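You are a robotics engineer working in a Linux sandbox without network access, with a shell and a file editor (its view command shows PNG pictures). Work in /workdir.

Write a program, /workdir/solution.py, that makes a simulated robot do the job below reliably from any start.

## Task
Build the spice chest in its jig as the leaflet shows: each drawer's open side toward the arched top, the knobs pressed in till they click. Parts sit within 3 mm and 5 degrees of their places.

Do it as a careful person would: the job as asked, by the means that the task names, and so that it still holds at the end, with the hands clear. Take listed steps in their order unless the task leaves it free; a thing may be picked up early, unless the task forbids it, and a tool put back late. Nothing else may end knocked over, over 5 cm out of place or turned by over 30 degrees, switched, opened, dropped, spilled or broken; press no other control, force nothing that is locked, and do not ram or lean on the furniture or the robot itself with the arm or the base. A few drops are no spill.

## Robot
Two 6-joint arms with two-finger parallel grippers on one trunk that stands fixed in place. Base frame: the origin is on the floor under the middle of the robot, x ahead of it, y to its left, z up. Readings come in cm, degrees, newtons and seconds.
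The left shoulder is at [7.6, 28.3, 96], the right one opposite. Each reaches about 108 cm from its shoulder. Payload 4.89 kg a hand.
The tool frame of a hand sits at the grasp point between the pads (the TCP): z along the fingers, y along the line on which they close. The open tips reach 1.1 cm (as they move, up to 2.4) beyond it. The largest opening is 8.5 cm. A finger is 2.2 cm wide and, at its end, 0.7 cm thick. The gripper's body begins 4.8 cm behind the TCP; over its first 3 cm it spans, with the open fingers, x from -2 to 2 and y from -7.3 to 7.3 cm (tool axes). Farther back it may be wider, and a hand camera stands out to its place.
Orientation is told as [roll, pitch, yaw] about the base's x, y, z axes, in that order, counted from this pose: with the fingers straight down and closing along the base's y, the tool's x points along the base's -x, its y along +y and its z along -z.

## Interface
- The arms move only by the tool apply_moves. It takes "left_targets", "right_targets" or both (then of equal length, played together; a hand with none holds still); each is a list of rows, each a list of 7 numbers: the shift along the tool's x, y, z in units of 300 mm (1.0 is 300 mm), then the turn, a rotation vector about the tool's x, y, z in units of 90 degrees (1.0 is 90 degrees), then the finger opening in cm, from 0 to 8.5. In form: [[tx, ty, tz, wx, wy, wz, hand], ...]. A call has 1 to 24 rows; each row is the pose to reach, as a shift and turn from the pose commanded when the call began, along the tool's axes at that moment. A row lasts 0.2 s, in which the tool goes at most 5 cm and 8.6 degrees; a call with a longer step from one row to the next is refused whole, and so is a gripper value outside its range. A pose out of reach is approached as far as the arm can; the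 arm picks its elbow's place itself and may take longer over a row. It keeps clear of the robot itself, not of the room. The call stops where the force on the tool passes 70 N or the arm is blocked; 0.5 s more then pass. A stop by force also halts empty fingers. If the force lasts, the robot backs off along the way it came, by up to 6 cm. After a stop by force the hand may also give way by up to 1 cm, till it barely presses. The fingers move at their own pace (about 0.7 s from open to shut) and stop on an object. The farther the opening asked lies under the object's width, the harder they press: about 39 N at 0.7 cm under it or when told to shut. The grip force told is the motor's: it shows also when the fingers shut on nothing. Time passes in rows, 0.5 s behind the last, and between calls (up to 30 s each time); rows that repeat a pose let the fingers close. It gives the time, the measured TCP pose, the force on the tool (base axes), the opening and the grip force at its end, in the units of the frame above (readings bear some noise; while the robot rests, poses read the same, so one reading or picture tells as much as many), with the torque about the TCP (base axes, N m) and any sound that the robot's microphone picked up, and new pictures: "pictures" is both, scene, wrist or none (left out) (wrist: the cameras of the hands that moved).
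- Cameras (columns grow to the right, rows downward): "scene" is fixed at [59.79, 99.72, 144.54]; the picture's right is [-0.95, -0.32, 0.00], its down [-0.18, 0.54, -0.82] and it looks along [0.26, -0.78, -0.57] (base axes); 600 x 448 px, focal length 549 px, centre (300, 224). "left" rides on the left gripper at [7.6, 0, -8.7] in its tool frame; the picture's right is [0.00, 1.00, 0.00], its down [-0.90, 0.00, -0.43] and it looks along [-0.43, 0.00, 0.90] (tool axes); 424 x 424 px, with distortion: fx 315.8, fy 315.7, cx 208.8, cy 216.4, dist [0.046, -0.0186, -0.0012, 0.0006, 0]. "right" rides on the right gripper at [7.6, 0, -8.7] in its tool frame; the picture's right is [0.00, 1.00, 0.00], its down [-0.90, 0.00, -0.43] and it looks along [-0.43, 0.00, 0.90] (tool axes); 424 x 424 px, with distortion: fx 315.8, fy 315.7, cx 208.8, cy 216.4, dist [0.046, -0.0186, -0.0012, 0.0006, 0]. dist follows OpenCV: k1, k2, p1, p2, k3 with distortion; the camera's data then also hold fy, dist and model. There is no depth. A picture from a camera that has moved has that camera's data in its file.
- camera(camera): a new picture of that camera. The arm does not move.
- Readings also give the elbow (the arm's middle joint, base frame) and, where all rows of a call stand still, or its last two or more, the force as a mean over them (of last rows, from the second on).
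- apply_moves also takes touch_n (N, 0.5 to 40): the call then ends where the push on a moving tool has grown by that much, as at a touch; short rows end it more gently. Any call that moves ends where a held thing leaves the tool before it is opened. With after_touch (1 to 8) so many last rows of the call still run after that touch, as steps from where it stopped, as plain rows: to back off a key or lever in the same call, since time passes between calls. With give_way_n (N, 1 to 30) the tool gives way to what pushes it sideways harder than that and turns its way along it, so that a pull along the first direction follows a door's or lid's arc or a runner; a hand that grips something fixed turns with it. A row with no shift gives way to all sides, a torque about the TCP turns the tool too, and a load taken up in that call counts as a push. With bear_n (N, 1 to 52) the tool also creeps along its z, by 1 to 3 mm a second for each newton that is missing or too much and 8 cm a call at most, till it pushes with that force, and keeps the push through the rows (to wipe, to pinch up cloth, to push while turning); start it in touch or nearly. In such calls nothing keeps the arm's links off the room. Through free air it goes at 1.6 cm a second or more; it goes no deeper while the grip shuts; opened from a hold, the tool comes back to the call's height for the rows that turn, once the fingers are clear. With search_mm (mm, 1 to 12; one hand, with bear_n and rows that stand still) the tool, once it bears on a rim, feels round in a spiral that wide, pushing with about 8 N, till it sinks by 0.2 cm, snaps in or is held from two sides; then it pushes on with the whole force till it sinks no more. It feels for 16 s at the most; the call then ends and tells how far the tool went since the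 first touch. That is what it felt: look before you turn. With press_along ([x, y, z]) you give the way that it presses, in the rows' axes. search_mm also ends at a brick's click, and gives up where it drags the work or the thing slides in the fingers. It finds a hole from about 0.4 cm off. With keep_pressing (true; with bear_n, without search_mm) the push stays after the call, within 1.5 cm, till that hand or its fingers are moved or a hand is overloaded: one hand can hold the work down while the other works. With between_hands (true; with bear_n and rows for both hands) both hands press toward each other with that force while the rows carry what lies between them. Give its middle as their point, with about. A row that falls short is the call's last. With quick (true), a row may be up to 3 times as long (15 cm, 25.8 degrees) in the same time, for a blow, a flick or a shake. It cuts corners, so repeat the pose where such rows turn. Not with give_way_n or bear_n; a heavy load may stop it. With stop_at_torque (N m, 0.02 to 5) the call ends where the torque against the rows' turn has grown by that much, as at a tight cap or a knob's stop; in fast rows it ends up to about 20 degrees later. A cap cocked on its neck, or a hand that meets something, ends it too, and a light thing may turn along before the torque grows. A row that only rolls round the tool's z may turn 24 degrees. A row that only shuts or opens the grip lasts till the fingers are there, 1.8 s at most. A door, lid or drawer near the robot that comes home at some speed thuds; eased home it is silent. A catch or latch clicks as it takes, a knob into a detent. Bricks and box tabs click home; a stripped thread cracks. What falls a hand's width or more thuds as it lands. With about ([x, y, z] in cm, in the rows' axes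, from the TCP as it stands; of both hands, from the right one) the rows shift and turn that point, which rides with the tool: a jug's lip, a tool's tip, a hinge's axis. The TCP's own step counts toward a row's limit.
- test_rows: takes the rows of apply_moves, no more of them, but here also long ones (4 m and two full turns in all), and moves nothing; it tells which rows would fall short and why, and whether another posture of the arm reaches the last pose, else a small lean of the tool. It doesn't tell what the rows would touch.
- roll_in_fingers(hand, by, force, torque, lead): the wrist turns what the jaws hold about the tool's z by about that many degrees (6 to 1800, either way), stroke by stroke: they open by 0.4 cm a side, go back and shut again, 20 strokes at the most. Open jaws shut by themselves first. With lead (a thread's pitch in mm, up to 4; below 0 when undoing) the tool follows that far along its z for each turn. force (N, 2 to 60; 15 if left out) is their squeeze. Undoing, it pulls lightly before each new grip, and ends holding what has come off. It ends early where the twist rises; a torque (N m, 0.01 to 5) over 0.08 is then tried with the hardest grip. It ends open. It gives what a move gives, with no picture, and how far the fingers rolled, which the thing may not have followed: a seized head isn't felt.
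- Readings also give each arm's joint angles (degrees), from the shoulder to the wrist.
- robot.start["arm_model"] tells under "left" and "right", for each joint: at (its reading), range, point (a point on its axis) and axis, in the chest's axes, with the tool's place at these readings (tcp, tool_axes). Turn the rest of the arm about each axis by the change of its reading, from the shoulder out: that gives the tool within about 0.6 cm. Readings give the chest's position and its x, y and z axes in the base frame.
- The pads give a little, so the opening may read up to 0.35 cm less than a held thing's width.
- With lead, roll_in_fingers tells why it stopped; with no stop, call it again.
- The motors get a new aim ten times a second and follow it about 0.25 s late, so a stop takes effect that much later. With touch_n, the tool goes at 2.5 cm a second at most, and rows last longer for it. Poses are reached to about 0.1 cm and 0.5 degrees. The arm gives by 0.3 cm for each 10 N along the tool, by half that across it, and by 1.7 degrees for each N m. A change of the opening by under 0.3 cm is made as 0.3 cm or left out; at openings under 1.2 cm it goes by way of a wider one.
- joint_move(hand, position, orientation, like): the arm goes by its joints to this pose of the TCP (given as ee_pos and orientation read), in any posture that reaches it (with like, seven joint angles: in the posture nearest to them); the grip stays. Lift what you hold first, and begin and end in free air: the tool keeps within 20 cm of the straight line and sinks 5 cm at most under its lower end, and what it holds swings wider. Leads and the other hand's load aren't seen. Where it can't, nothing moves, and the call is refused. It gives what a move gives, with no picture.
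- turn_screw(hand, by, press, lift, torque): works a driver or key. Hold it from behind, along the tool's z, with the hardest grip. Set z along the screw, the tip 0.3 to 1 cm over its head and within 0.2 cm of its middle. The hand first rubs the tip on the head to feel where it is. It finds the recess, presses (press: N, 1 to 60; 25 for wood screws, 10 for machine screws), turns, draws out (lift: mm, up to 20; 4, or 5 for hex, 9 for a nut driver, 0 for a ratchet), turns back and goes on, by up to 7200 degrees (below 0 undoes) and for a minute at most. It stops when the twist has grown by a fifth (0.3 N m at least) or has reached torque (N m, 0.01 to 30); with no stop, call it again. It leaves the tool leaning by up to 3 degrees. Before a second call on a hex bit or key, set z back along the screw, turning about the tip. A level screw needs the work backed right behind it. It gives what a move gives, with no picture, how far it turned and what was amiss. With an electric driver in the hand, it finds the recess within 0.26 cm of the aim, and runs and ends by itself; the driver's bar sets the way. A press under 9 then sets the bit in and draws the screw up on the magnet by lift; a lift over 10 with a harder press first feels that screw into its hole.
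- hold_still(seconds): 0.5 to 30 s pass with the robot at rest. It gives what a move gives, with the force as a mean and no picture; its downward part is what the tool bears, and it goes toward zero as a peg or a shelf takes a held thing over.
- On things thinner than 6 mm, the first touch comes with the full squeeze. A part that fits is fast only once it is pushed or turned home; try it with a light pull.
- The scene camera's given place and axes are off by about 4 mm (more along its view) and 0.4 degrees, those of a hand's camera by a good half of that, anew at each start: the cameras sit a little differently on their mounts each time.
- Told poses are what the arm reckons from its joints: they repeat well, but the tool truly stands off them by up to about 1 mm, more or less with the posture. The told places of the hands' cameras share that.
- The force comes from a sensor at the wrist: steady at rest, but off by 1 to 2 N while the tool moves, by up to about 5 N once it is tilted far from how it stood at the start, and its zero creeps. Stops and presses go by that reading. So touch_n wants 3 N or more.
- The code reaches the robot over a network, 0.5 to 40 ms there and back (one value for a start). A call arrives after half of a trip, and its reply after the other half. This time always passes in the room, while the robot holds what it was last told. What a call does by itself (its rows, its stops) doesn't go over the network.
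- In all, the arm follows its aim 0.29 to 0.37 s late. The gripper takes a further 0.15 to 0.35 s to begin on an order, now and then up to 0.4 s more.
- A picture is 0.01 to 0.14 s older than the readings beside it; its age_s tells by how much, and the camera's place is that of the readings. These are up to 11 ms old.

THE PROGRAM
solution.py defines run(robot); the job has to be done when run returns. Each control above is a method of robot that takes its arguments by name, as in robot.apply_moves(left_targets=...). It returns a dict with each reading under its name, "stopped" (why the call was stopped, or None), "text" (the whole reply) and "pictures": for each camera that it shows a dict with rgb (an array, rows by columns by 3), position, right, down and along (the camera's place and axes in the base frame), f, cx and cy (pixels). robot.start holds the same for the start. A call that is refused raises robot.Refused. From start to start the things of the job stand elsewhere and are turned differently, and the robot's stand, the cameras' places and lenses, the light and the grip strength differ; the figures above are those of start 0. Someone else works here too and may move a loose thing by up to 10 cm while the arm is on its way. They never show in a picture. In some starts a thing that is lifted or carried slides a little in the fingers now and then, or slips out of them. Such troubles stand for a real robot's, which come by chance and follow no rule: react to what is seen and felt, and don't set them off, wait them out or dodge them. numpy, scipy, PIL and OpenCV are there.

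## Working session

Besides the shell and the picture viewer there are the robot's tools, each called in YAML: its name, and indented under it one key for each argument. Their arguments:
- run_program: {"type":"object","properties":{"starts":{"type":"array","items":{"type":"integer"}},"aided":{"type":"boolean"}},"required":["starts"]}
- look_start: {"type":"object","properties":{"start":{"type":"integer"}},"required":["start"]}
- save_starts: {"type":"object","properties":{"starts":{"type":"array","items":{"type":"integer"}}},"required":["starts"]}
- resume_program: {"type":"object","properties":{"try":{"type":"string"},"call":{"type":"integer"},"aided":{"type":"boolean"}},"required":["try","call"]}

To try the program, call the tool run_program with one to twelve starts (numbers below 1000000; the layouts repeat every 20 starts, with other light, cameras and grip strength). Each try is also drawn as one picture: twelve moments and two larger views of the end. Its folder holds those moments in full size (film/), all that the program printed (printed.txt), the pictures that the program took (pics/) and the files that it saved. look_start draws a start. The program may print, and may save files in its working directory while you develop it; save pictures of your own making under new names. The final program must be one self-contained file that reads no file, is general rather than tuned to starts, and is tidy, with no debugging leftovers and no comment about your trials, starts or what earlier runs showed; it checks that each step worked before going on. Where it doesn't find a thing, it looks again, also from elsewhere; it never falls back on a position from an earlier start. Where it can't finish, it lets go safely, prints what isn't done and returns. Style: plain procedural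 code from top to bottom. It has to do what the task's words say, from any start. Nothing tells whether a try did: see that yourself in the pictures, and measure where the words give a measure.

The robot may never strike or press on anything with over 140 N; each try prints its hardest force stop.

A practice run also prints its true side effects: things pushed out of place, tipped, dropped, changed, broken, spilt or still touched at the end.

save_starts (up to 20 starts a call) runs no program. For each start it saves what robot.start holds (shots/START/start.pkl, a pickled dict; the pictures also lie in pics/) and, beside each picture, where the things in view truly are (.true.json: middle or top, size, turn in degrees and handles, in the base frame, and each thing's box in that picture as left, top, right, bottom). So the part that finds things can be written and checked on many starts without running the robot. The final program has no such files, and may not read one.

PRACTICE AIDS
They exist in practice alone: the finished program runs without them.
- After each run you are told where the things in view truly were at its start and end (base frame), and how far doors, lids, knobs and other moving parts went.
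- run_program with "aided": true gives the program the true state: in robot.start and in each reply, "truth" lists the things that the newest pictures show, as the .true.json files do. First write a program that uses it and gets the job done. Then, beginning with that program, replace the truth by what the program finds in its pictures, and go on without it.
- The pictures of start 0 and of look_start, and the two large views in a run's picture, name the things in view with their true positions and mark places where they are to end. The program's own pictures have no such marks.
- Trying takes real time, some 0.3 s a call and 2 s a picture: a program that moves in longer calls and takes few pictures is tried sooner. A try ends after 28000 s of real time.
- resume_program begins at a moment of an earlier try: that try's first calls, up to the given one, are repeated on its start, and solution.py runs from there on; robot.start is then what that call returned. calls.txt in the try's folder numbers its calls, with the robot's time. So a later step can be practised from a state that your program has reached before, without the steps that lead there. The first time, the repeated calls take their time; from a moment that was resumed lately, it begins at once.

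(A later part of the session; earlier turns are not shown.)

```bash
cd /workdir/dev; cat p6_survey.py p6b_loose.py
```

```text
# ---------------------------------------------------------------- finding the jig, the rack and the leaflet

BENCH = 74.0
MAP_STEP, MAP_X, MAP_Y = 0.25, (54.0, 122.0), (-72.0, 76.0)


def map_points(height):
    xs, ys = np.arange(*MAP_X, MAP_STEP), np.arange(*MAP_Y, MAP_STEP)
    return np.stack([*np.meshgrid(xs, ys, indexing="ij"), np.zeros((len(xs), len(ys))) + height], -1)


def visible(view, points, screens=()):
    pixels = project(view, points)
    camera = camera_pose(view)
    inside = np.all((pixels > 2) & (pixels < np.array(view["rgb"].shape[1::-1]) - 3), -1)
    inside &= (points - camera[:3, 3]) @ camera[:3, 2] > 2.0
    inside[inside] = ~hidden(camera[:3, 3], points[inside], [*view["blockers"], *screens], 0.15)
    return inside, pixels


def tints(view):
    """The picture's colours as multiples of the bench top's colour, which is the commonest one on the bench."""
    if "tints" not in view:
        rgb = cv2.GaussianBlur(view["rgb"], (0, 0), 0.7) + 4.0
        coarse = cv2.blur(rgb, (4, 4))[::4, ::4].reshape(-1, 3)
        rows, columns = np.mgrid[0:rgb.shape[0]:4, 0:rgb.shape[1]:4]
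        spots = on_level(view, np.c_[columns.ravel(), rows.ravel()], BENCH)
        coarse = coarse[(spots[:, 0] > 60) & (spots[:, 0] < 104) & (coarse[:, 1] > 75) & (coarse[:, 0] < 1.25 * coarse[:, 1])]
        hues = np.log(coarse[:, ::2] / coarse[:, 1:2])
        for hue in hues[::40]:
            alike = np.linalg.norm(hues - hue, axis=1) < 0.03
            if alike.sum() > S["bench"][view["name"]][0]:
                S["bench"][view["name"]] = alike.sum(), np.median(coarse[alike], 0)
        view["tints"] = rgb / S["bench"][view["name"]][1]
    return view["tints"]


def shows(view, kind):
    """Where the picture has the colour of this kind of thing."""
    red, green, blue = np.moveaxis(tints(view), 2, 0)
    if kind == "drawer":
        return ((red > 1.14 * blue) | (green * S["bench"][view["name"]][1][1] > 232)) & (red < 1.23 * green) & (green < 1.3 * blue)
    if kind == "knob":
        return (green < 0.64) & (red > 1.23 * green) & (red < 1.56 * green)
    if kind == "block":
        return (green > 0.6) & (green > 1.18 * blue) & (red < 1.45 * green)
    return (red > 1.55 * green) & (red > 0.6)


def level_map(views, kind, height, screens=()):
    """1 where all pictures that see a spot of a level plane show the kind's colour there, else -1; 0 where unseen."""
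    points = map_points(height)
    level = np.full(points.shape[:2], 2.0, np.float32)
    for view in views:
        seen, pixels = visible(view, points, screens)
        level[seen] = np.minimum(level[seen], 2 * sample(shows(view, kind).astype(np.float32), pixels[seen]) - 1)
    return level * (level < 2)


def best_match(level, pattern, reach, yaws):
    """The place and turn at which a pattern (a function of x and y) agrees best with a level map."""
    steps = np.arange(-reach, reach + 0.01, MAP_STEP)
    grid = np.stack(np.meshgrid(steps, steps, indexing="ij"), -1)
    best = (-1.0, None)
    for yaw in yaws:
        local = grid @ turn(Z, yaw)[:2, :2]
        kernel = pattern(local[..., 0], local[..., 1]).astype(np.float32)
        _, score, _, (j, i) = cv2.minMaxLoc(cv2.filter2D(level, -1, kernel / np.abs(kernel).sum(), borderType=cv2.BORDER_CONSTANT))
        if score > best[0]:
            best = score, shift(MAP_X[0] + i * MAP_STEP, MAP_Y[0] + j * MAP_STEP) @ turn(Z, yaw)
    return best


def back_pattern(x, y):
    inside = ((np.abs(x) < 7.9) & (np.abs(y) < 12.95)) | (((x - 7.9) / 4.2) ** 2 + (y / 8.0) ** 2 < 1)
    return np.where(inside, 1.0, -2.0 * ((np.abs(x - 1) < 11.5) & (np.abs(y) < 15.0)))


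def rack_pattern(x, y):
    pattern = np.zeros_like(x)
    for slot, kind in enumerate(RACK_ORDER):
        off, beyond = np.abs(x - (slot - 3) * RACK_PITCH), np.abs(y) - BOARDS[kind][0]
        pattern += np.where((off < 0.5) & (beyond < 0), 1.0, -0.4 * ((off < RACK_PITCH / 2) & (beyond < 3)))
    return pattern


def find_jig_and_rack():
    """Looks over the bench from above till both show."""
    views = []
    for y, yaw in ((8, -15), (38, 0), (-12, -30), (55, 10), (22, 30)):
        view = look_at("left", (85.0, y, 78.0), 46.0, (yaw,), (25, 35, 45))
        views += [view] if view else []
        if len(views) < 2:
            continue
        jig_score, jig = best_match(level_map(views, "back", BENCH + BACK_TOP), back_pattern, 19.0, range(-180, 180, 4))
        level = level_map(views, "side", BENCH + RACK_FLOOR + 7.4)
        level[np.linalg.norm(map_points(0)[..., :2] - jig[:2, 3], axis=2) < 14] = 0
        rack_score, rack = best_match(level, rack_pattern, 20.0, range(-90, 90, 2))
        dbg("survey", jig_score, jig[:2, 3], heading(jig), rack_score, rack[:2, 3], heading(rack))  #DBG
        if jig_score > 0.6 and rack_score > 0.35:
            return views, lifted(jig, BENCH + BACK_TOP), lifted(rack, BENCH)
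    raise Trouble("the jig and the rack were not found")


def find_leaflet(views, jig):
    """The leaflet leans back behind the jig; it stands where its outline best parts white from darker."""
    lean = shift(z=1.3) @ turn(Y, -60.0)
    edges = rim(carry(lean, oblong(0, 29.6, -20.8, 20.8, 0)), lean[:3, 2], BRIGHT, BRIGHT, 1.0)
    inward = np.cross(edges[::2, 6:9], edges[::2, 3:6])
    ring = np.stack([edges[::2, :3] + 0.9 * inward, edges[::2, :3] - 0.9 * inward])
    poses = np.array([lifted(jig, -BACK_TOP) @ shift(x, y) @ turn(Z, yaw) for x in np.arange(12, 29, 1.2)
                      for y in np.arange(-20, 20.1, 1.5) for yaw in range(-15, 16, 3)])
    points = np.einsum("nij,spj->nspi", poses[:, :3, :3], ring) + poses[:, None, None, :3, 3]
    scores = np.zeros(len(poses))
    for view in views:
        tint = tints(view)
        white = np.clip((tint.min(2) - 1.0) * 8, 0, 1) * (tint[..., 0] < 1.3 * tint[..., 2])
        seen, pixels = visible(view, points)
        shade = sample(white.astype(np.float32), pixels)
        scores += (seen.all(1) * (1.3 * shade[:, 0] - shade[:, 1] - 0.3)).sum(1)
    sheet = {"kind": "leaflet", "pose": poses[np.argmax(scores)], "edges": edges, "boxes": [], "spread": spread(1.5, 1.5, 0.3, 0.1, 0.5, 3.0)}
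    fit(views, [sheet], (8, 6, 4, 3, 2), loose=1.0)
    dbg("leaflet", (inverse(jig) @ sheet["pose"])[:3, 3], heading(sheet["pose"]), scores.max(), sheet["score"])  #DBG
    if sheet["score"] < 0.5:
        return False
    S["fixtures"]["leaflet"] = box((-1.6, -21.5, -9.0), (30.2, 21.5, 0.3), sheet["pose"] @ lean)
    S["fixtures"]["stand"] = box((-0.5, -21.5, 0), (24.0, 21.5, 1.5), sheet["pose"])
    return True


def calibrate(hand, back, views):
    """Learns how a hand's camera truly sits, from the back board seen with the wrist turned several ways."""
    middle = back["pose"][:3, 3]
    toward = bearing(hand, middle)
    for turned, distance in ((-85, 28), (-30, 24), (25, 30), (85, 28)):
        view = look_at(hand, middle, distance, (toward + turned,), (25, 35, 45, 55), (0, 20 * np.sign(-turned), 35 * np.sign(-turned)))
        views += [view] if view else []
    fit(views, [back], (12, 10, 8, 6, 5, 4, 3, 2, 2, 1.5), mounts=tuple(sorted({view["name"] for view in views})))
    dbg("calibrate", hand, len(views), back["pose"][:3, 3], rotvec(back["pose"]), back["score"], S["mount"][hand][:3, 3], rotvec(S["mount"][hand]))  #DBG
    return back["score"] > 0.8


def stand_boards(views, rack):
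    """Fits the boards to the rack's pictures, each with its slots toward the side that fits better."""
    boards = [board(kind, rack @ shift((slot - 3) * RACK_PITCH, 0, RACK_FLOOR + BOARDS[kind][2]) @ turn(Z, 90))
              for slot, kind in enumerate(RACK_ORDER)]
    base = {"pose": rack, "boxes": [RACK]}
    for yaws, far, grain in (((-3, -1.5, 0, 1.5, 3), 1.2, 0.18), ((-0.7, 0, 0.7), 0.27, 0.09)):
        for part in boards:
            poses = [part["pose"] @ turn(Z, yaw + flip) for yaw in yaws for flip in (0, 180)]
            search(views, part, [base] + [other for other in boards if other is not part], poses, (0.75 * far * rack[:3, 0], far * rack[:3, 1]), grain)
    fit(views, boards, (3, 2, 1.5), [base])
    dbg("boards", np.array([b["score"] for b in boards]))  #DBG
    return boards


def survey():
    S["fixtures"].update(bench=box((59.5, -130, 0), (200, 130, BENCH)), unseen=box((59.5, -130, 0), (200, 130, BENCH + 11)),
                         leaflet=box((0, -130, -60), (32, 130, 0), shift(96, 0, BENCH) @ turn(Y, -60)))
    views, jig, rack = find_jig_and_rack()
    back = back_board(jig)
    back["spread"] = spread(1.0, 1.0, 0.001, 0.02, 0.02, 3.0)
    fit(views, [back], (8, 6, 4, 3), loose=3.0)
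    S["fixtures"]["unseen"] = box((59.5, -130, 0), (200, 130, BENCH + 9))
    fronts = []
    for y in (0, 12, -12):
        front = look_at("left", carry(back["pose"], (24, y, 8)), 52.0, (0, -20), (48,))
        fronts += [front] if front else []
        if find_leaflet(views + fronts, back["pose"]):
            break
    for view in views:
        view["nudge"] = np.eye(4)
    for hand in ("left", "right"):
        if not calibrate(hand, back, views) and not calibrate(hand, back, views):
            raise Trouble("the cameras do not agree on the back board")
    travel("right", rest_pose("right"))
    back["spread"] = spread(0.01, 0.01, 0.01, 0.01, 0.01, 0.03)
    S["back"] = back
    S["fixtures"].update({name: box(low, high, back["pose"]) for name, (low, high) in JIG.items()})
    middle = carry(rack, (0, 0, 8))
    views = [look_at("left", middle, 30.0, (heading(rack) + turned,), (25, 35), (0, -np.sign(turned) * 15)) for turned in (-90, 0)]
    boards = stand_boards([view for view in views if view], rack)
    if min(part["score"] for part in boards) < 0.6:
        raise Trouble("the boards in the rack were not made out")
    S["things"] += boards
    rack[:2, 3] = boards[3]["pose"][:2, 3]
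    S["fixtures"]["rack"] = rack @ RACK[0], RACK[1]


# ---------------------------------------------------------------- finding loose parts

KIT = {"block": 1, "drawer": 6, "knob": 6}


def make(kind, pose, *against):
    return board(kind, pose, *against) if kind in BOARDS else {"drawer": drawer, "knob": knob, "block": block}[kind](pose, *against)


def rests(kind):
    """The ways in which a part lies on level ground, in groups of one height, the usual one first."""
    if kind == "knob":
        return [(1.2, [shift(z=1.0) @ turn(Y, 90), shift(z=1.07) @ turn(Y, 74), shift(z=2.5), shift(z=0.7) @ turn(Y, 180)])]
    if kind == "block":
        return [(BLOCK[2], [shift(z=BLOCK[2])])]
    if kind == "drawer":
        x, y, z = DRAWER[0], DRAWER[1], DRAWER[2] / 2
        groups = ((z, [np.eye(4), turn(X, 180)]), (y, [turn(X, 90), turn(X, -90)]), (x, [turn(Y, 90), turn(Y, -90)]))
        return [(2 * half, [shift(z=half) @ way @ shift(z=z) for way in ways]) for half, ways in groups]
    _, half, height = BOARDS[kind]
    return [(2 * half, [shift(z=half) @ turn(X, way) @ shift(z=height / 2) for way in (90, -90)])]


def loose(kind=None):
    return [thing for thing in S["things"] if "place" not in thing and kind in (None, thing["kind"])]


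def ground(points, things):
    """The height of whatever lies under these points: the bench, a level fixture or one of the things."""
    heights = np.full(points.shape[:-1], BENCH)
    for pose, half in [*S["fixtures"].values(), *map(hull_of, things)]:
        if pose[2, 2] > 0.999:
            over = np.all(np.abs(carry(inverse(pose), points)[..., :2]) < half[:2], -1)
            heights[over] = np.maximum(heights[over], pose[2, 3] + half[2])
    return heights


def around(thing):
    """All else that may screen the thing from a camera."""
    fixtures = {"pose": np.eye(4), "boxes": [b for name, b in S["fixtures"].items() if name in ("leaflet", "rack")]}
    return [fixtures, S["back"]] + [other if other["kind"] in BOARDS else dict(other, boxes=[other["hull"]])
                                    for other in S["things"] if other is not thing]


def spun(thing, degrees):
    """The thing's pose turned about the upright through its middle, or through a knob's head."""
    pivot = shift(*(thing["pose"] if thing["kind"] == "knob" else hull_of(thing)[0])[:3, 3])
    return pivot @ turn(Z, degrees) @ inverse(pivot) @ thing["pose"]


def refit(views, thing, far=0.6, turns=(-8, -4, 0, 4, 8)):
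    """Fits a loose thing to the pictures near where it is thought to lie. Returns whether it is there."""
    others, before = around(thing), thing["pose"]
    search(views, thing, others, [spun(thing, degrees) for degrees in turns], (far * X, far * Y), 0.15)
    height, tilt = (0.05, 0.3) if len(views) < 2 else (0.15, 1.0)
    tilt = 8.0 if thing["kind"] == "knob" else tilt
    thing["spread"] = spread(0.5, 0.5, height, tilt, tilt, 6.0, inverse(thing["pose"]))
    fit(views, [thing], (3, 2, 1.5), others, loose=0.1 * len(views))
    if thing["score"] > 0.55 and thing["seen"] > 40:
        return True
    thing["pose"] = before
    return False


def open_side(views, thing):
    """Above 0 where a drawer's open side is seen to be where it is thought, below 0 where it is opposite."""
    votes = 0
    for view, side in itertools.product(views, (1, -1)):
        points = carry(thing["pose"], [[(x, side * DRAWER[1], z) for x in np.linspace(-2.4, 2.4, 9)] for z in (-0.7, -1.7)])
        seen, pixels = visible(view, points, boxes_of(around(thing)))
        if seen.all(0).sum() > 3 and unit(camera_pose(view)[:3, 3] - points[0, 4]) @ thing["pose"][:3, 1] * side > 0.27:
            plate, under = sample(view["rgb"], pixels[:, seen.all(0)])[..., 2] + 1.0
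            votes += side if np.median(under / plate) < 0.83 else -side
    return votes


def find_loose(views, kind):
    """Adds the things of this kind that show in the pictures and are not known yet."""
    radius, far, grain, yaws = {"knob": (0.8, 0.8, 0.2, range(0, 360, 15)), "drawer": (2.2, 2.4, 0.4, range(0, 180, 10))}.get(
        kind, (3.2, 4.0, 0.5, range(0, 180, 4)))
    points = map_points(0.0)
    floor = ground(points, [thing for thing in S["things"] if "place" in thing or thing["kind"] == "block"])
    screens = [S["fixtures"]["leaflet"]] + [hull_of(thing) for thing in S["things"] if thing["kind"] != kind]
    size = 2 * round(radius / MAP_STEP) + 1
    disc = cv2.getStructuringElement(cv2.MORPH_ELLIPSE, (size, size)).astype(np.float32)
    for height, ways in rests(kind):
        level = level_map(views, kind, floor + height, screens) * (points[..., 0] > 60)
        level = cv2.GaussianBlur(cv2.filter2D(level, -1, disc / disc.sum()), (0, 0), radius)
        for _ in range(16):
            for known in S["things"]:
                middle, half = hull_of(known)
                if known["kind"] == kind or kind == "drawer":
                    over = np.abs(carry(inverse(middle), points + middle[2, 3] * Z)) - half
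                    level[np.all(over < 0.6 * radius, -1)] = -1
            i, j = np.unravel_index(np.argmax(level), level.shape)
            if level[i, j] < 0.0 or not missing(kind):
                break
            level[np.linalg.norm(points - points[i, j], axis=2) < 1.4 * radius] = -1
            spot = shift(*points[i, j, :2], floor[i, j])
            seeing = [view for view in views if visible(view, lifted(spot, height)[None, :3, 3])[0][0]]
            thing = make(kind, spot)
            others = around(thing)
            poses = [spot @ turn(Z, yaw) @ way for way in ways[:None if kind == "knob" else 1] for yaw in yaws[:1 if kind == "knob" and abs(way[2, 2]) > 0.9 else None]]
            search(seeing, thing, others, poses, (far * X, far * Y), grain)
            if kind != "knob":
                base = thing["pose"] @ inverse(ways[0])
                search(seeing, thing, others, [base @ turn(Z, flip + yaw) @ way for way in ways for flip in (0, 180) for yaw in (-3, 0, 3)], (0.3 * X, 0.3 * Y), 0.15)
            found = refit(seeing, thing, 0.15, (0,))
            dbg("find", kind, found, thing["score"], thing["seen"], len(seeing), thing["pose"][:3, 3], heading(thing["pose"]), thing["pose"][2, 2])  #DBG
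            if found:
                S["things"].append(thing)


def update(views):
    """Brings what is known of the loose things up to date with these pictures."""
    for thing in loose():
        if thing["kind"] in KIT:
            seeing = [view for view in views if visible(view, hull_of(thing)[0][None, :3, 3], boxes_of(around(thing)))[0][0]]
            if seeing and not refit(seeing, thing) and thing["seen"] > 60:
                dbg("gone", thing["kind"], thing["pose"][:3, 3], thing["score"], thing["seen"])  #DBG
                forget(thing)
    for kind in KIT:
        if missing(kind):
            find_loose(views, kind)
    for thing in loose("drawer"):
        votes = open_side(views, thing)
        thing["pose"] = thing["pose"] @ turn(Z, 180 * (votes < 0))
        thing["facing seen"] = thing.get("facing seen") or votes != 0


def missing(kind):
    return KIT[kind] - sum(thing["kind"] == kind for thing in S["things"])


def forget(thing):
    S["things"] = [other for other in S["things"] if other is not thing]


def look_over(kinds):
    """Looks over the bench from one place after another, till all things of these kinds are found."""
    views = []
    for hand, x, y, yaw in (("right", -10, -8, 30), ("right", 10, -20, 30), ("right", 12, -42, -10), ("right", -8, -42, -10),
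                            ("left", -12, 8, -30), ("right", 20, -30, 0), ("left", -4, -25, -50), ("right", 0, -30, 60),
                            ("right", 4, -40, -50), ("left", 8, 5, -20), ("left", 0, 35, 0), ("right", 0, 0, 45)):
        view = look_at(hand, carry(S["back"]["pose"], (x, y, 0)), 42.0, (yaw,), (30, 40, 50) if len(views) < 4 else (15, 28, 40, 50))
        views += [view] if view else []
        if len(views) >= 4:
            update(views[-4:])
            if not any(missing(kind) for kind in kinds):
                break


def inspect(hand, part):
    """Finds the part afresh in a close picture from its side, and returns it as found."""
    middle, kind = hull_of(part)[0][:3, 3], part["kind"]
    side = np.cross(Z, part["pose"][:3, 2]) if kind == "knob" else part["pose"][:3, 1]
    side, toward = np.degrees(np.arctan2(side[1], side[0])), bearing(hand, middle)
    yaws = sorted(toward + np.arange(-90, 91, 15), key=lambda yaw: abs(yaw - toward) / 90 - 2 * min(0.9, abs(np.cos(np.radians(yaw - side)))))
    views = []
    for first in (0, 4):
        view = look_at(hand, middle, 21.0, yaws[first:], (40, 30, 52), (0, 20, -20), screens=[hull_of(t) for t in S["things"] if t is not part])
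        if view is None:
            break
        views.append(view)
        forget(part)
        known = list(S["things"])
        update(views)
        found = [thing for thing in loose(kind) if not any(thing is old for old in known)]
        if not found:
            break
        part = min(found, key=lambda thing: np.linalg.norm(hull_of(thing)[0][:3, 3] - middle))
        if kind != "drawer" or part["facing seen"]:
            return part
    raise Trouble(f"the {kind} was not made out where it lay")
```

```bash
cd /workdir/dev; cat p7_holds.py p8_steps.py
```

```text
# ---------------------------------------------------------------- choosing holds

DROP = 3.1


def holds(kind):
    """Ways to hold a drawer or a knob: how awkward it is, the tool's pose in the part's axes, the part's width."""
    ways = []
    for tilt, flip in itertools.product(np.arange(-180, 180, 7.5), (0, 180)):
        stance = turn(Y, tilt) @ turn(Z, flip) @ DOWN
        if kind == "drawer":
            middle = shift(z=-1.5 if abs(tilt) < 90 else 1.5 - DRAWER[2])
            ways += [(bother, middle @ turn(Z, yaw) @ stance @ shift(z=0.9 - tip_reach(width)), width)
                     for bother, yaw, width in ((0.0, 90, 2 * DRAWER[0]), (0.8, 0, 2 * DRAWER[1]))]
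        elif tilt >= 0:
            ways += [(bother, stance @ shift(x, 0, z - tip_reach(2.0)), 2.0) for bother, x, z in ((0.0, 0, 0.85), (0.3, 0.48, 0.62), (0.3, -0.48, 0.62))]
    return ways


def same_poses(kind, pose):
    """A knob looks the same however it is turned about its peg: the turns at which fingers can close on it level."""
    if kind != "knob":
        return [pose]
    if abs(pose[2, 2]) > 0.85:
        return [pose @ turn(Z, spin) for spin in range(0, 360, 15)]
    return [pose @ turn(Z, np.degrees(np.arctan2(pose[2, 1], pose[2, 0])))]


def strain(hand, tool):
    """How awkward a tool pose is for the arm."""
    joints = joints_of(hand, tool, 15.0) if tool[2, 2] < -0.45 and abs(tool[2, 1]) < 0.3 else None
    if joints is None:
        return np.inf
    return (np.degrees(np.arccos(min(1, -tool[2, 2]))) / 40) ** 2 + 3 * np.exp((10 - joints[2]) / 12) + (joints[4] / 55) ** 4 + (joints[5] / 150) ** 4


def open_width(width):
    return min(8.4, width + 1.4)


def usable(part, pose, rise=0.0, among=None):
    """The holds that an arm can take on the part in this pose, and that much higher, as {(hand, number): (cost, pose)}."""
    ways, poses, found = holds(part["kind"]), same_poses(part["kind"], pose), {}
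    rooms = {hand: obstacles(hand, [part]) for hand in OTHER}
    for hand, number in itertools.product(OTHER, range(len(ways))) if among is None else among:
        bother, grasp, width = ways[number]
        costs = [strain(hand, pose @ grasp) for pose in poses]
        for best in np.argsort(costs)[:8]:
            tool = poses[best] @ grasp
            if costs[best] < np.inf and joints_of(hand, lifted(tool, rise), 12.0) is not None and all(
                    clearance(hand, lifted(tool, z), w, rooms[hand], ignore_other=True) > 0.05
                    for z, w in ((0, open_width(width)), (0, width), (3, open_width(width)))):
                found[hand, number] = costs[best] + bother / 2, poses[best]
                break
    return found


def seat_holds(part, place, among=None):
    """The holds with which the part can be set into its place and let go there."""
    low, rise = (DROP, CHEST_HEIGHT - DROP + 1.0) if part["kind"] == "drawer" else (0.3, 2.0)
    return {key: (cost, lifted(pose, -low)) for key, (cost, pose) in usable(part, lifted(seat_of(part, place), low), rise, among).items()}


def best_of(first, second):
    """The cost and the key of the cheapest hold that is in both collections."""
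    return min([(first[key][0] + second[key][0], key) for key in first if key in second], default=(np.inf, None))


def pairing(parts, places):
    """Shares the places out so that few parts need a second hold. Returns (cost, part, place), the easiest first."""
    picks = [usable(part, part["pose"]) for part in parts]
    seats = [seat_holds(parts[0], place, set().union(*picks)) for place in places]
    costs = np.array([[min(best_of(pick, seat)[0], 20.0) if pick else 50.0 for seat in seats] for pick in picks])
    dbg("pairing", costs.round(0).tolist())  #DBG
    return sorted([(costs[i, j], parts[i], places[j]) for i, j in zip(*linear_sum_assignment(costs))], key=lambda entry: entry[0])


def free_spots(part):
    """Places on the bench with room all round, the nearest to the jig's front corner first."""
    spots = carry(S["back"]["pose"], [(x, y, -BACK_TOP) for x in np.arange(-18, 16, 3.0) for y in np.arange(-51, 40, 3.0)])
    backs, halves, _ = obstacles("left", [part, "bench"])
    spots = spots[box_gaps(spots + 0.5 * Z, backs, halves) > np.linalg.norm(part["hull"][1][:2]) + 3.5]
    chosen = []
    for spot in spots[np.argsort(np.linalg.norm(spots - carry(S["back"]["pose"], (-8, -20, 0)), axis=1))]:
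        if all(np.linalg.norm(spot - other) > 7 for other in chosen):
            chosen.append(spot)
    return chosen[:16]


def resting_place(part, picks, seats):
    """Where to put the part down with one of the picks, so that one of the seat's holds can take it from there."""
    ways = holds(part["kind"])
    picks, seats = ({key: among[key] for key in sorted(among, key=lambda key: among[key][0])[:24]} for among in (picks, seats))
    for rest in [way for _, group in rests(part["kind"]) for way in group if way[2, 2] > -0.5 and (part["kind"] != "knob" or way[2, 2] < 0.5)]:
        options = []
        for order, spot in enumerate(free_spots(part)):
            for yaw in range(0, 360, 15):
                pose = same_poses(part["kind"], shift(*spot) @ turn(Z, yaw) @ rest)[0]
                costs = [min([among[hand, n][0] + strain(hand, pose @ ways[n][1]) for hand, n in among], default=0.0) for among in (picks, seats)]
                options.append((sum(costs) + 0.05 * order, pose))
        for cost, pose in sorted(options, key=lambda option: option[0])[:60]:
            if cost < np.inf:
                key = best_of(picks, usable(part, lifted(pose, 0.05), 4.0, picks))[1]
                if key and (not seats or usable(part, pose, 4.0, seats)):
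                    return key, pose
    if seats:
        return resting_place(part, picks, {})
    raise Trouble(f"the {part['kind']} cannot be taken as it lies")
# ---------------------------------------------------------------- taking parts and setting them in

# The leaflet's boards in its order: kind, and x, y and heading in the back board's axes.
FRAME = {"left side": ("side", 0, SIDE_Y + 0.015, 180), "right side": ("side", 0, -SIDE_Y - 0.015, 0),
         "top end board": ("end", END_X, 0, 90), "bottom end board": ("end", -END_X, 0, -90),
         "shelf": ("shelf", 0, 0, 90), "left divider": ("divider", 0, DIVIDER_Y, 0), "right divider": ("divider", 0, -DIVIDER_Y, 0)}
CELLS = [(x, y) for x in (2.85, -2.85) for y in (7.7, 0.0, -7.7)]
KNOB_RISE = 1.6


def footprint(part, pose):
    half = np.abs(pose[:2, :3]) @ part["hull"][1]
    return pose[:2, 3] - half, pose[:2, 3] + half


def seat_of(part, place):
    """Where the part belongs, given how the boards that guide it truly stand; place is in the back board's axes."""
    if part["kind"] == "knob":
        holes = [other["pose"][:3, 3] for other in S["placed"].values() if other["kind"] == "drawer"]
        hole = min(holes, key=lambda hole: np.linalg.norm(hole - (S["back"]["pose"] @ place)[:3, 3]))
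        return shift(*hole) @ shift(z=KNOB_RISE) @ turn(Z, heading(place))
    low, high = footprint(part, place)
    rows, wants = list(np.diag([0.3, 0.3, 3.0])), [0.0] * 3
    for other in S["placed"].values():
        other_low, other_high = footprint(other, other["place"])
        a, b = np.maximum(low - 0.25, other_low), np.minimum(high + 0.25, other_high)
        if other["kind"] in BOARDS and np.all(a < b):
            for point in (0.8 * a + 0.2 * b, 0.2 * a + 0.8 * b):
                moved = carry(inverse(S["back"]["pose"]) @ other["pose"] @ inverse(other["place"]), (*point, CHEST_HEIGHT))
                x, y = point - place[:2, 3]
                weight = 1 / np.maximum(b - a, 0.5)
                rows += [weight[0] * np.array([1, 0, -y]), weight[1] * np.array([0, 1, x])]
                wants += list(weight * (moved[:2] - point))
    x, y, yaw = np.linalg.lstsq(np.array(rows), wants, rcond=None)[0]
    return S["back"]["pose"] @ shift(x, y) @ place @ turn(Z, np.degrees(yaw))


def with_part(room, part, pose):
    middle, half = part["hull"]
    return np.vstack([room[0], [inverse(pose @ middle)]]), np.vstack([room[1], half]), room[2]


def board_grasp(part, seat):
    """The least awkward hold on a board's top edge that suits both the rack and its seat."""
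    room = obstacles("left", [part, "unseen"])
    at_rack, at_seat = with_part(room, part, part["pose"]), with_part(room, part, seat)
    offsets = {"divider": (2.85, -2.85), "side": (0, 2.9, -2.9)}.get(part["kind"], (0, 1.8, -1.8, 6, -6, 8, -8))
    options = [(abs(tilt) / 12 + abs(offset) / 3 + 1.2 * (1.5 - depth) + abs(lean), tilt, offset, depth, flip, lean)
               for tilt in range(-48, 49, 4) for offset in offsets
               for depth in (1.5, 1.0, 0.3, -0.4) for flip in (0, 180) for lean in (0, 2, 4, 5, 6, 7, 8, 9, 10)]
    away = np.sign(part["pose"][:3, 1] @ (part["pose"][:3, 3] - S["shoulder"]["left"]))
    slot = shift(z=4.5)
    for _, tilt, offset, depth, flip, lean in sorted(options):
        grasp = shift(offset, 0, -depth) @ turn(Y, tilt) @ turn(Z, flip) @ DOWN
        tool = part["pose"] @ inverse(slot) @ turn(X, away * lean) @ slot @ grasp
        if joints_of("left", tool, 13.0) is not None and joints_of("left", lifted(seat @ grasp, 10.0), 15.0) is not None and all(
                clearance("left", pose, width, space, ignore_other=True) > 0.15 - 0.02 * lean
                for pose, width, space in ((tool, 2.4 + 0.04 * lean, at_rack), (seat @ grasp, 2.2, at_seat), (lifted(seat @ grasp, 10.0), 1.0, room))):
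            dbg("grasp", part["kind"], "tilt", tilt, "offset", offset, "depth", depth, "flip", flip, "lean", lean)  #DBG
            return grasp, inverse(part["pose"]) @ tool, 2.4 + 0.04 * lean
    raise Trouble("no hold on the board suits both its ends of the way")


def check_held(hand):
    part = S["held"][hand]
    if abs(opening(hand) - part["width"]) > 0.45:
        S["held"][hand] = None
        raise Trouble(f"the {part['kind']} is not in the fingers")


def take(hand, part, grasp, width, approach=None, wide=None):
    """Looks at the part once more from just above, closes on it and lifts it."""
    approach, kind = grasp if approach is None else approach, part["kind"]
    set_grip(hand, wide or open_width(width))
    travel(hand, drawn_back(hand, part["pose"] @ approach, 3.5 if kind == "knob" else 6.5))
    before = part["pose"]  #DBG
    there = refit([look(hand)], part, 0.45, (-2, 0, 2))
    dbg("before pick", kind, hand, part["score"], part["seen"], (part["pose"] - before)[:3, 3], rotvec(part["pose"] @ inverse(before)))  #DBG
    if not there:
        raise Trouble(f"the {kind} is not where it was")
    if kind == "knob":
        part["pose"] = min(same_poses(kind, part["pose"]), key=lambda pose: apart(pose @ grasp, S["command"][hand])[1])
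    tool = part["pose"] @ approach
    near = lifted(tool, 2.0 if kind == "knob" else 4.2)
    if settle(hand, line(S["command"][hand], near, 1.0) + line(near, tool, 0.45), touch_n=7.0):
        dbg("met", S["reading"]["stopped"], force(hand), (tool_pose(hand) - tool)[:3, 3])  #DBG
        raise Trouble("the fingers met something on their way down")
    set_grip(hand, 0.0)
    dbg("gripped", opening(hand), force(hand), torque(hand), (tool_pose(hand) - tool)[:3, 3])  #DBG
    part.update(grasp=grasp, width=width - 0.1)
    S["held"][hand] = part
    check_held(hand)
    out = tool @ shift(*((2.0 if kind in BOARDS else 3.0) * (grasp[2, :3] if kind in BOARDS else tool[2, :3])))
    stopped = settle(hand, line(tool, out, 0.5) + line(out, drawn_back(hand, out, 4.0 if kind == "knob" else 8.5), 1.5), touch_n=15.0)
    dbg("lifted", stopped, opening(hand), force(hand))  #DBG
    check_held(hand)


def let_go(hand):
    part = S["held"][hand]
    set_grip(hand, open_width(part["width"]))
    S["held"][hand] = None
    settle(hand, line(S["command"][hand], drawn_back(hand, S["command"][hand], 5.5), 1.2))


def put_down(hand, pose):
    """Sets the held part down on the bench till it touches."""
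    tool = pose @ S["held"][hand]["grasp"]
    travel(hand, lifted(tool, 4.0))
    check_held(hand)
    stopped = play(hand, line(lifted(tool, 4.0), lifted(tool, 0.5), 0.45) + [lifted(tool, z) for z in (0.3, 0.15, 0.05, 0, 0, 0)], touch_n=4.0)
    dbg("put down", stopped is not None, (tool_pose(hand) - tool)[:3, 3], force(hand))  #DBG
    let_go(hand)


def measure_held(hand, views, widely=False):
    """Fits the held part and the chest to the same pictures, and learns how the part sits in the fingers."""
    part, tool = S["held"][hand], tool_pose(hand)
    closing = part["grasp"][:3, 1]
    square = np.round(closing) if part["kind"] != "knob" else unit(closing * (1, 1, 0))
    part["grasp"] = turn(np.degrees(np.cross(closing, square))) @ part["grasp"]
    part["pose"] = tool @ inverse(part["grasp"])
    before = part["pose"]  #DBG
    chest = [S["back"], *S["placed"].values()]
    far, swing, grain = {"knob": (0.6, 5.0, 0.1), "drawer": (1.5, 2.5, 0.15)}.get(part["kind"], (1.8, 1.2, 0.15))
    sags, swings = ((0, 1, 2, 3), range(-6, 7)) if widely else ((0,), (-1, 0, 1))
    pivot = tool @ shift(z=1.0)
    poses = [lifted(pivot @ turn(Y, k * swing) @ inverse(pivot) @ part["pose"], -sag * far / 1.8) for k in swings for sag in sags]
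    level = unit(np.cross(tool[:3, 1], Z))
    search(views, part, chest, poses, (level * (far if widely else 0.3), Z * (far / 3.6 if widely else 0.3)), grain)
    part["spread"] = spread(0.3, 0.15, 0.3, 0.15, 3 * swing, 0.2, part["grasp"])
    fit(views, [part, *chest], (3, 2.5, 2, 1.5))
    part["grasp"] = inverse(part["pose"]) @ tool
    step = inverse(before) @ part["pose"]  #DBG
    dbg("held", part["score"], part["seen"], step[:3, 3], rotvec(step), [round(b["score"], 1) for b in chest])  #DBG
    if part["score"] < 0.4:
        raise Trouble(f"the {part['kind']} in the fingers was not made out")


def watch(hand, part, seat, entry):
    """Brings the other hand's camera to where it sees the held part meet its place."""
    watcher, kind = OTHER[hand], part["kind"]
    booked = [lifted(seat, z) @ part["grasp"] for z in (DROP if kind == "drawer" else 0, entry + 1)]
    target = carry(lifted(seat, entry + 0.4) @ part["hull"][0], (0, 0, -part["hull"][1][2]))
    side = -1 if watcher == "left" else 1
    best = {"knob": 50, "drawer": 40}.get(kind, 65 if abs(seat[0, 0]) > 0.7 else 15)
    yaws = side * np.array(sorted(range(-20, 101, 10), key=lambda yaw: abs(yaw - best)))
    screens = hand_boxes(booked[1], part["width"])
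    for some in (yaws[:5], yaws):
        view = look_at(watcher, target, 21.0 if kind == "knob" else 28.0, some, (58, 50, 42) if kind == "knob" else (50, 42, 58), booked=booked, screens=screens)
        if view:
            return [view]
    return []


def set_in(hand, place, entry, lowest=0.0):
    """Lowers the held part into its place, whose guides begin that far above the seat, down to the lowest height."""
    part = S["held"][hand]
    seat = seat_of(part, place)
    part.update(make(part["kind"], part["pose"], {"drawer": BRIGHT, "knob": DARK}.get(part["kind"], EITHER)))
    travel(hand, drawn_back(hand, lifted(seat, entry) @ part["grasp"], 3.0 if part["kind"] == "knob" else 4.2))
    check_held(hand)
    watched = watch(hand, part, seat, entry)
    measure_held(hand, [look(hand)] + watched, widely=True)
    for attempt, (dx, dy) in enumerate([(0, 0), (0, 0), (0.06, 0), (-0.06, 0), (0, 0.06), (0, -0.06)]):
        hover = lifted(seat_of(part, place), entry + 0.7) @ part["grasp"]
        settle(hand, line(S["command"][hand], lifted(hover, 0.6), 1.0) + [lifted(hover, 0.3), hover], touch_n=6.0)
        check_held(hand)
        free, free_torque = force(hand), torque(hand)
        measure_held(hand, [look(hand)] + [look(OTHER[hand]) for _ in watched])
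        seat = seat_of(part, place)
        miss = inverse(lifted(seat, entry + 0.7)) @ part["pose"]  #DBG
        dbg("aim off", miss[:3, 3], rotvec(miss), "seat", (inverse(S["back"]["pose"]) @ seat)[:3, 3])  #DBG
        tool = seat @ shift(dx, dy) @ part["grasp"]
        way = [lifted(tool, entry + z) for z in (0.5, 0.3, 0.15, 0, -0.1, -0.2, -0.3, -0.4, -0.5, -0.5, -0.5, -0.5)]
        stopped = play(hand, way, touch_n=12.0)
        push, twisting = force(hand) - free, (torque(hand) - free_torque) @ tool[:3, 1]
        miss = inverse(lifted(seat, entry - 0.5)) @ part["pose"]  #DBG
        dbg("probe", attempt, stopped, push, twisting, miss[:3, 3], rotvec(miss), S["reading"].get("sound"))  #DBG
        check_held(hand)
        if not stopped and push[2] < 2.2 and abs(twisting) < 0.2:
            way = line(way[-1], lifted(tool, lowest + 0.2), 0.35) + [lifted(tool, lowest + z) for z in (0.1, 0, 0, 0, 0)]
            stopped = play(hand, way, touch_n=8.0)
            dbg("down", stopped is not None, (inverse(seat) @ part["pose"])[:3, 3], force(hand) - free, torque(hand) - free_torque, S["reading"].get("sound"))  #DBG
            return watched
        settle(hand, line(S["command"][hand], lifted(tool, entry + 1.2), 0.5))
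    raise Trouble(f"the {part['kind']} does not go in")


def press(point, newtons):
    """Presses straight down on a point with shut fingers; returns the height at which they rest under the load."""
    options = []
    for hand, tilt, turned, flip in itertools.product(OTHER, range(0, 46, 5), (0, -20, 20), (0, 180)):
        stance = shift(*point) @ turn(Z, bearing(hand, point) + turned) @ turn(Y, -tilt) @ turn(Z, flip) @ DOWN
        tool = stance @ shift(1.1 * np.sign(np.round(stance[2, 0], 3)), 0, -tip_reach(0.0))
        options.append((strain(hand, tool) + tilt / 15 + apart(tool, S["command"][hand])[0] / 30 + apart(tool, S["command"][hand])[1] / 200, hand, tool))
    _, hand, tool = min(options, key=lambda option: option[0])
    set_grip(hand, 0.0)
    travel(hand, lifted(tool, 1.5))
    free = force(hand)
    way = [lifted(tool, z) for z in (1.1, 0.7, 0.4, 0.2, *np.arange(0, -1.9, -0.1))]
    stopped = play(hand, way, touch_n=newtons)
    dbg("press", hand, rotvec(tool @ inverse(DOWN)), stopped is not None, (tool_pose(hand) - tool)[:3, 3], force(hand) - free, S["reading"].get("sound"))  #DBG
    dbg(S["reading"]["text"][:900], list(S["reading"]))  #DBG
    settle(hand, line(S["command"][hand], drawn_back(hand, tool, 3.0), 1.0))


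def record(hand, name, place, watched):
    """Lets go, and measures where the part has come to stand. Returns how far that is over its place."""
    part = S["held"][hand]
    let_go(hand)
    part["place"] = place
    views = [look(hand)] + [look(OTHER[hand]) for _ in watched]
    chest = [S["back"], *S["placed"].values()]
    seat = seat_of(part, place)
    if part["kind"] == "drawer":
        search(views, part, chest, [lifted(seat, z) for z in np.arange(0, DROP + 0.3, 0.15)], (0.15 * X,), 0.15)
    part["spread"] = spread(0.1, 0.1, 0.2, 0.5, 0.5, 0.5)
    fit(views, [part, *chest], (4, 3, 2, 1.5))
    part["spread"] = SEATED
    S["placed"][name] = part
    miss = inverse(S["back"]["pose"] @ place) @ part["pose"]  #DBG
    dbg("PLACED", name, part["score"], part["seen"], miss[:3, 3], rotvec(miss))  #DBG
    return part["pose"][2, 3] - seat[2, 3]


# ---------------------------------------------------------------- the leaflet's steps

def place_board(name):
    kind, x, y, yaw = FRAME[name]
    places = [shift(x, y, CHEST_HEIGHT) @ turn(Z, yaw + flip) for flip in ((0,) if kind in ("side", "end") else (0, 180))]
    part, place = min(itertools.product(loose(kind), places), key=lambda pair: abs(wrap(heading(S["back"]["pose"] @ pair[1]) - heading(pair[0]["pose"]))))
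    grasp, approach, wide = board_grasp(part, seat_of(part, place))
    take("left", part, grasp, 2 * BOARDS[kind][1], approach, wide)
    record("left", name, place, set_in("left", place, 0.7 if kind == "side" else CHEST_HEIGHT))


def fetch(kind, places):
    """Takes up a loose part in a hold that suits one of the places, putting it down on the way if it has to."""
    if not loose(kind):
        look_over([kind])
    if not loose(kind):
        raise Trouble(f"no {kind} is to be seen")
    _, part, place = pairing(loose(kind), places)[0]
    ways = holds(kind)
    for _ in range(4):
        part = inspect(min(OTHER, key=lambda hand: np.linalg.norm(part["pose"][:3, 3] - S["shoulder"][hand])), part)
        place = next((place for _, other, place in pairing(loose(kind), places) if other is part), place)
        picks, seats = usable(part, part["pose"]), seat_holds(part, place)
        key, rest = best_of(picks, seats)[1], None
        if key is None:
            key, rest = resting_place(part, picks, seats)
        hand, (_, grasp, width) = key[0], ways[key[1]]
        part["pose"] = picks[key][1]
        dbg("plan", kind, hand, part["pose"][:3, 3], "tilt", np.degrees(np.arccos(-(part["pose"] @ grasp)[2, 2])), np.degrees(np.arccos(-grasp[2, 2])), "camera up", grasp[2, 0], width, "via", None if rest is None else rest[:3, 3], place[:2, 3])  #DBG
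        take(hand, part, grasp, width)
        if rest is None:
            return hand, place if kind == "drawer" else place @ turn(Z, heading(seats[key][1]) - heading(place))
        put_down(hand, rest)
    raise Trouble(f"the {kind} does not come to lie so that it can be set in")


def place_drawer():
    places = [shift(x, y, CHEST_HEIGHT) @ turn(Z, -90) for x, y in CELLS if ("drawer", x, y) not in S["placed"]]
    hand, place = fetch("drawer", places)
    proud = record(hand, ("drawer", *place[:2, 3]), place, set_in(hand, place, CHEST_HEIGHT, DROP))


def place_knob():
    places = [shift(x, y, CHEST_HEIGHT + KNOB_RISE) for x, y in CELLS if ("knob", x, y) not in S["placed"]]
    hand, place = fetch("knob", places)
    part = S["held"][hand]
    proud = record(hand, ("knob", *place[:2, 3]), place, set_in(hand, place, 0.9, 0.2))
    press(carry(part["pose"], (0, 0, 0.7)), 32.0)
```

```bash
cd /workdir/dev; cat dbg.py ex9.py ex8.py sim.py data.py show.py over.py; cat /tmp/t.py; grep -n "^def " off.py; ls /workdir /workdir/runs | head -80
```

```text
import pickle, time
np.set_printoptions(precision=2,suppress=True,linewidth=200)
_n=[0]
_log=open('log.txt','w')
def dbg(*a):
    def f(x):
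        if isinstance(x,(float,np.floating)): return f'{x:.2f}'
        if isinstance(x,(list,tuple)): return '('+' '.join(map(f,x))+')'
        return str(x)
    print(f"{S['reading']['time']:.0f}s p{_n[0]}",*map(f,a),flush=True,file=_log)
def keep(view,picture):
    _n[0]+=1
    p=dict(picture); p['hand']=view['name']; p['tools']={k:tool_pose(k) for k in OTHER}; p['open']={k:opening(k) for k in OTHER}
    p['mount']=dict(S['mount']); p['things']=[(t['kind'],t['pose']) for t in S['things']]; p['back']=S['back']['pose'] if 'back' in S else None
    pickle.dump(p,open(f'v{_n[0]:03d}.pkl','wb')); view['n']=_n[0]
def checkpoint(name):
    pickle.dump({k:v for k,v in S.items() if k not in('robot','reading')},open(f'state_{name}.pkl','wb'))
    dbg('CHECKPOINT',name)
def restore(robot,f):
    S.update(pickle.load(open(f,'rb'))); S['robot']=robot; S['reading']=robot.start
def run(robot):
    begin(robot)
    T=robot.start.get('truth')
    survey()
    checkpoint('survey')
    travel("left", rest_pose("left"))
    for x,y,yaw in ((-10,-8,30),(10,-20,30),(12,-42,-10),(-8,-42,-10)):
        v=look_at("right", carry(S["back"]["pose"],(x,y,0)), 42.0, (yaw,), (30,40,50))
        dbg('over',v is not None)
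    T=T if isinstance(T,list) else T['things']
    for t in [t for t in T if 'drawer' in t['name']][:2]+[t for t in T if 'knob' in t['name']][:3]:
        b=bearing("right",t['centre'])
        for yaws in ((b-45,b-30,b-15),(b+45,b+30,b+15)):
            v=look_at("right", t['centre'], 20.0, yaws, (35,45,55))
            dbg('close',t['name'],t['centre'],t['yaw'],t.get('tilt'),v is not None)
def run(robot):
    begin(robot)
    h='left'; out=[]
    for P in (shift(86,10,92)@turn(Z,-90)@DOWN, shift(80.03,20.02,92)@turn(Z,0.13)@turn(Y,-16)@DOWN):
        play(h,sweep(h,S['command'][h],P)+[P]*3)
        for tag,f in (('x',lambda k:shift(.025*k,0,0)@P),('y',lambda k:shift(0,.025*k,0)@P),('rx',lambda k:P@turn(X,.125*k)),('ry',lambda k:P@turn(Y,.125*k)),('rz',lambda k:P@turn(Z,.125*k))):
            rows=[]
            for k in list(range(0,13))+list(range(12,-1,-1)):
                play(h,[f(k)]*2)
                T=tool_pose(h)
                rows.append([*(T[:3,3]-P[:3,3]),*rotvec(inverse(P)@T),*S['reading']['left_joint angles']])
            out.append((tag,rows))
    pickle.dump(out,open('q.pkl','wb'))
# offline world from the truth files
exec(open('/workdir/dev/off.py').read())
for f in sorted(glob.glob('/workdir/dev/p[5-9]*_*.py')): exec(open(f).read())
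import json,time,types
def dbg(*a): pass
def truth(s):
    T={}
    for f in glob.glob(f'/workdir/shots/{s}/pics/*.true.json'):
        for t in json.load(open(f))['things']: T[(t['name'],tuple(t['centre']))]=t
    return list(T.values())
def world(s,jy,leaf=(20,0)):
    st=pickle.load(open(f'/workdir/shots/{s}/start.pkl','rb'))
    begin(types.SimpleNamespace(start=st))
    S['command']['right']=rest_pose('right')
    back=back_board(shift(85,jy,BENCH+BACK_TOP)); S['back']=back
    K={'divider':'divider','side board':'side','end board':'end','notched shelf board':'shelf'}
    for t in truth(s):
        c=t['centre']
        if t['name'] in K: S['things'].append(board(K[t['name']],shift(c[0],c[1],t['foot_top_z'][1])@turn(Z,t['yaw'])))
        if t['name']=='spice drawer': S['things'].append(drawer(shift(c[0],c[1],81.2)@turn(Z,t['yaw'])))
    S['fixtures'].update(bench=box((59.5,-130,0),(200,130,BENCH)),jig=box((-10.6,-16,-BACK_TOP),(12.5,16,-1.5),back['pose']),back=box((-9.4,-14.4,-BACK_TOP),(12.2,14.4,0),back['pose']),
       leaflet=box((-1.6,-21.5,-9),(30.2,21.5,.3),shift(85+leaf[0],jy+leaf[1],75.3)@turn(Y,-60)))
def jig_y(s):
    v=startview(s,'scene'); S.setdefault('mount',{}); 
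    m=is_wood(v)
    sc,j=best_match(level_map([v],[m],76.3),back_pattern,19.0,(0,))
    return j[1,3]
exec(open('/workdir/dev/sim.py').read())
def run_views(s,ns,d='015'):
    vs=[load(f'/workdir/runs/{d}_start{s}/v{n:03d}.pkl') for n in ns]; S['mount']=vs[-1]['p']['mount']; S['bench']={h:(0,np.full(3,170.)) for h in OTHER}; return vs
def true_drawers(s): return [shift(t['centre'][0],t['centre'][1],81.2)@turn(Z,t['yaw']) for t in truth(s%20) if t['name']=='spice drawer']
def true_knobs(s):
    out=[]
    for t in truth(s%20):
        if 'knob' in t['name']: out.append(shift(*t['centre'])@turn(Z,t['yaw'])@turn(Y,-t['tilt'])@shift(z=0.9))
    return out
# usage: show.py rundir scale cols n1 n2 ...   (overlay of the state saved with the *next* picture is not available; uses own state)
exec(open('/workdir/dev/off.py').read())
d=sys.argv[1]; sc=float(sys.argv[2]); cols=int(sys.argv[3]); ims=[]
for n in sys.argv[4:]:
    v=load(f'{d}/v{int(n):03d}.pkl')
    ims.append(cv2.resize(v['rgb'],None,fx=sc,fy=sc,interpolation=cv2.INTER_CUBIC)[::-1,::-1])
grid(ims,cols)
# over.py rundir scale cols n... : overlay of the things as believed when the picture after n was taken (held part moved back)
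exec(open('/workdir/dev/off.py').read())
def bodies_of(v):
    out=[back_board(v['p']['back'])] if v['p']['back'] is not None else []
    for k,p in v['p']['things']:
        out.append(board(k,p,EITHER) if k in BOARDS else globals()[k](p))
    return out
if __name__=='__main__':
    d=sys.argv[1]; sc=float(sys.argv[2]); cols=int(sys.argv[3]); ims=[]
    for n in sys.argv[4:]:
        v=load(f'{d}/v{int(n):03d}.pkl'); S['mount']=v['p']['mount']
        ims.append(draw(v,bodies_of(v),sc))
    grid(ims,cols)
exec(open('/workdir/dev/data.py').read())
def dbg(*a): pass
jy=pickle.load(open('/workdir/dev/jy.pkl','rb')); jy[9]=6.0
for s in range(int(sys.argv[1]),20,2):
    world(s,jy[s]); t=time.time(); B=S['back']['pose']
    S['fixtures'].pop('jig'); S['fixtures'].update({n:box(lo,hi,B) for n,(lo,hi) in JIG.items()})
    S['things']=[x for x in S['things'] if x['kind']=='drawer']+[knob(p) for p in true_knobs(s)]+[block(B@shift(-15,-28,-0.23))]
    for n,(k,x,y,yaw) in FRAME.items():
        pl=shift(x,y,CHEST_HEIGHT)@turn(Z,yaw); b=board(k,B@pl); b['place']=pl; S['things'].append(b); S['placed'][n]=b
    out=''
    for kind in ('drawer','knob'):
        while loose(kind):
            places=[shift(x,y,CHEST_HEIGHT+1.6*(kind=='knob'))@turn(Z,-90*(kind=='drawer')) for x,y in CELLS if (kind,x,y) not in S['placed']]
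            c,part,place=pairing(loose(kind),places)[0]
            picks,seats=usable(part,part['pose']),seat_holds(part,place); key=best_of(picks,seats)[1]
            if key is None:
                try:
                    key,rest=resting_place(part,picks,seats); part['pose']=rest; key2=best_of(usable(part,rest),seats)[1]
                    out+=' %sS%s%s'%(kind[0],key[0][0],key2[0][0] if key2 else '?')
                except Trouble: out+=' FAIL(%s %d %d)'%(part['pose'][:2,3],len(picks),len(seats))
            else: out+=' %s%s%.0f'%(kind[0],key[0][0],c)
            part['pose']=seat_of(part,place); part['place']=place; S['placed'][(kind,*place[:2,3])]=part
    print(s,out,'%.0fs'%(time.time()-t),flush=True)
5:def load(f):
7:def ortho(v,frame,w,h,res):
11:def save(im,f='/tmp/a.png'): cv2.imwrite(f,np.clip(im,0,255).astype(np.uint8)[:,:,::-1])
14:def load(f):
18:def draw(v,bodies,scale=2,reach=2):
28:def grid(ims,cols,f='/tmp/a.png'):
32:def edge_stats(views,body,others,groups,reach=2):
48:def dimfit(views,bodies,reaches,mounts,loose=0.3,intr=False,gs=0.2):
95:def mount0():
97:def gridlines(im,n):
102:def tri(obs):
107:def startview(s,c):
/workdir:
__pycache__
dev
pics
runs
shots
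solution.py
start0

/workdir/runs:
002_start0
003_start0
004_start0
005_start0
006_start13
006_start14
007_start13
008_start13
009_start13
010_start13
011_start13
012_start13
013_start13
014_start20
014_start21
014_start22
014_start23
014_start24
014_start27
014_start29
014_start31
015_start12
015_start14
015_start16
015_start17
015_start3
015_start9
```

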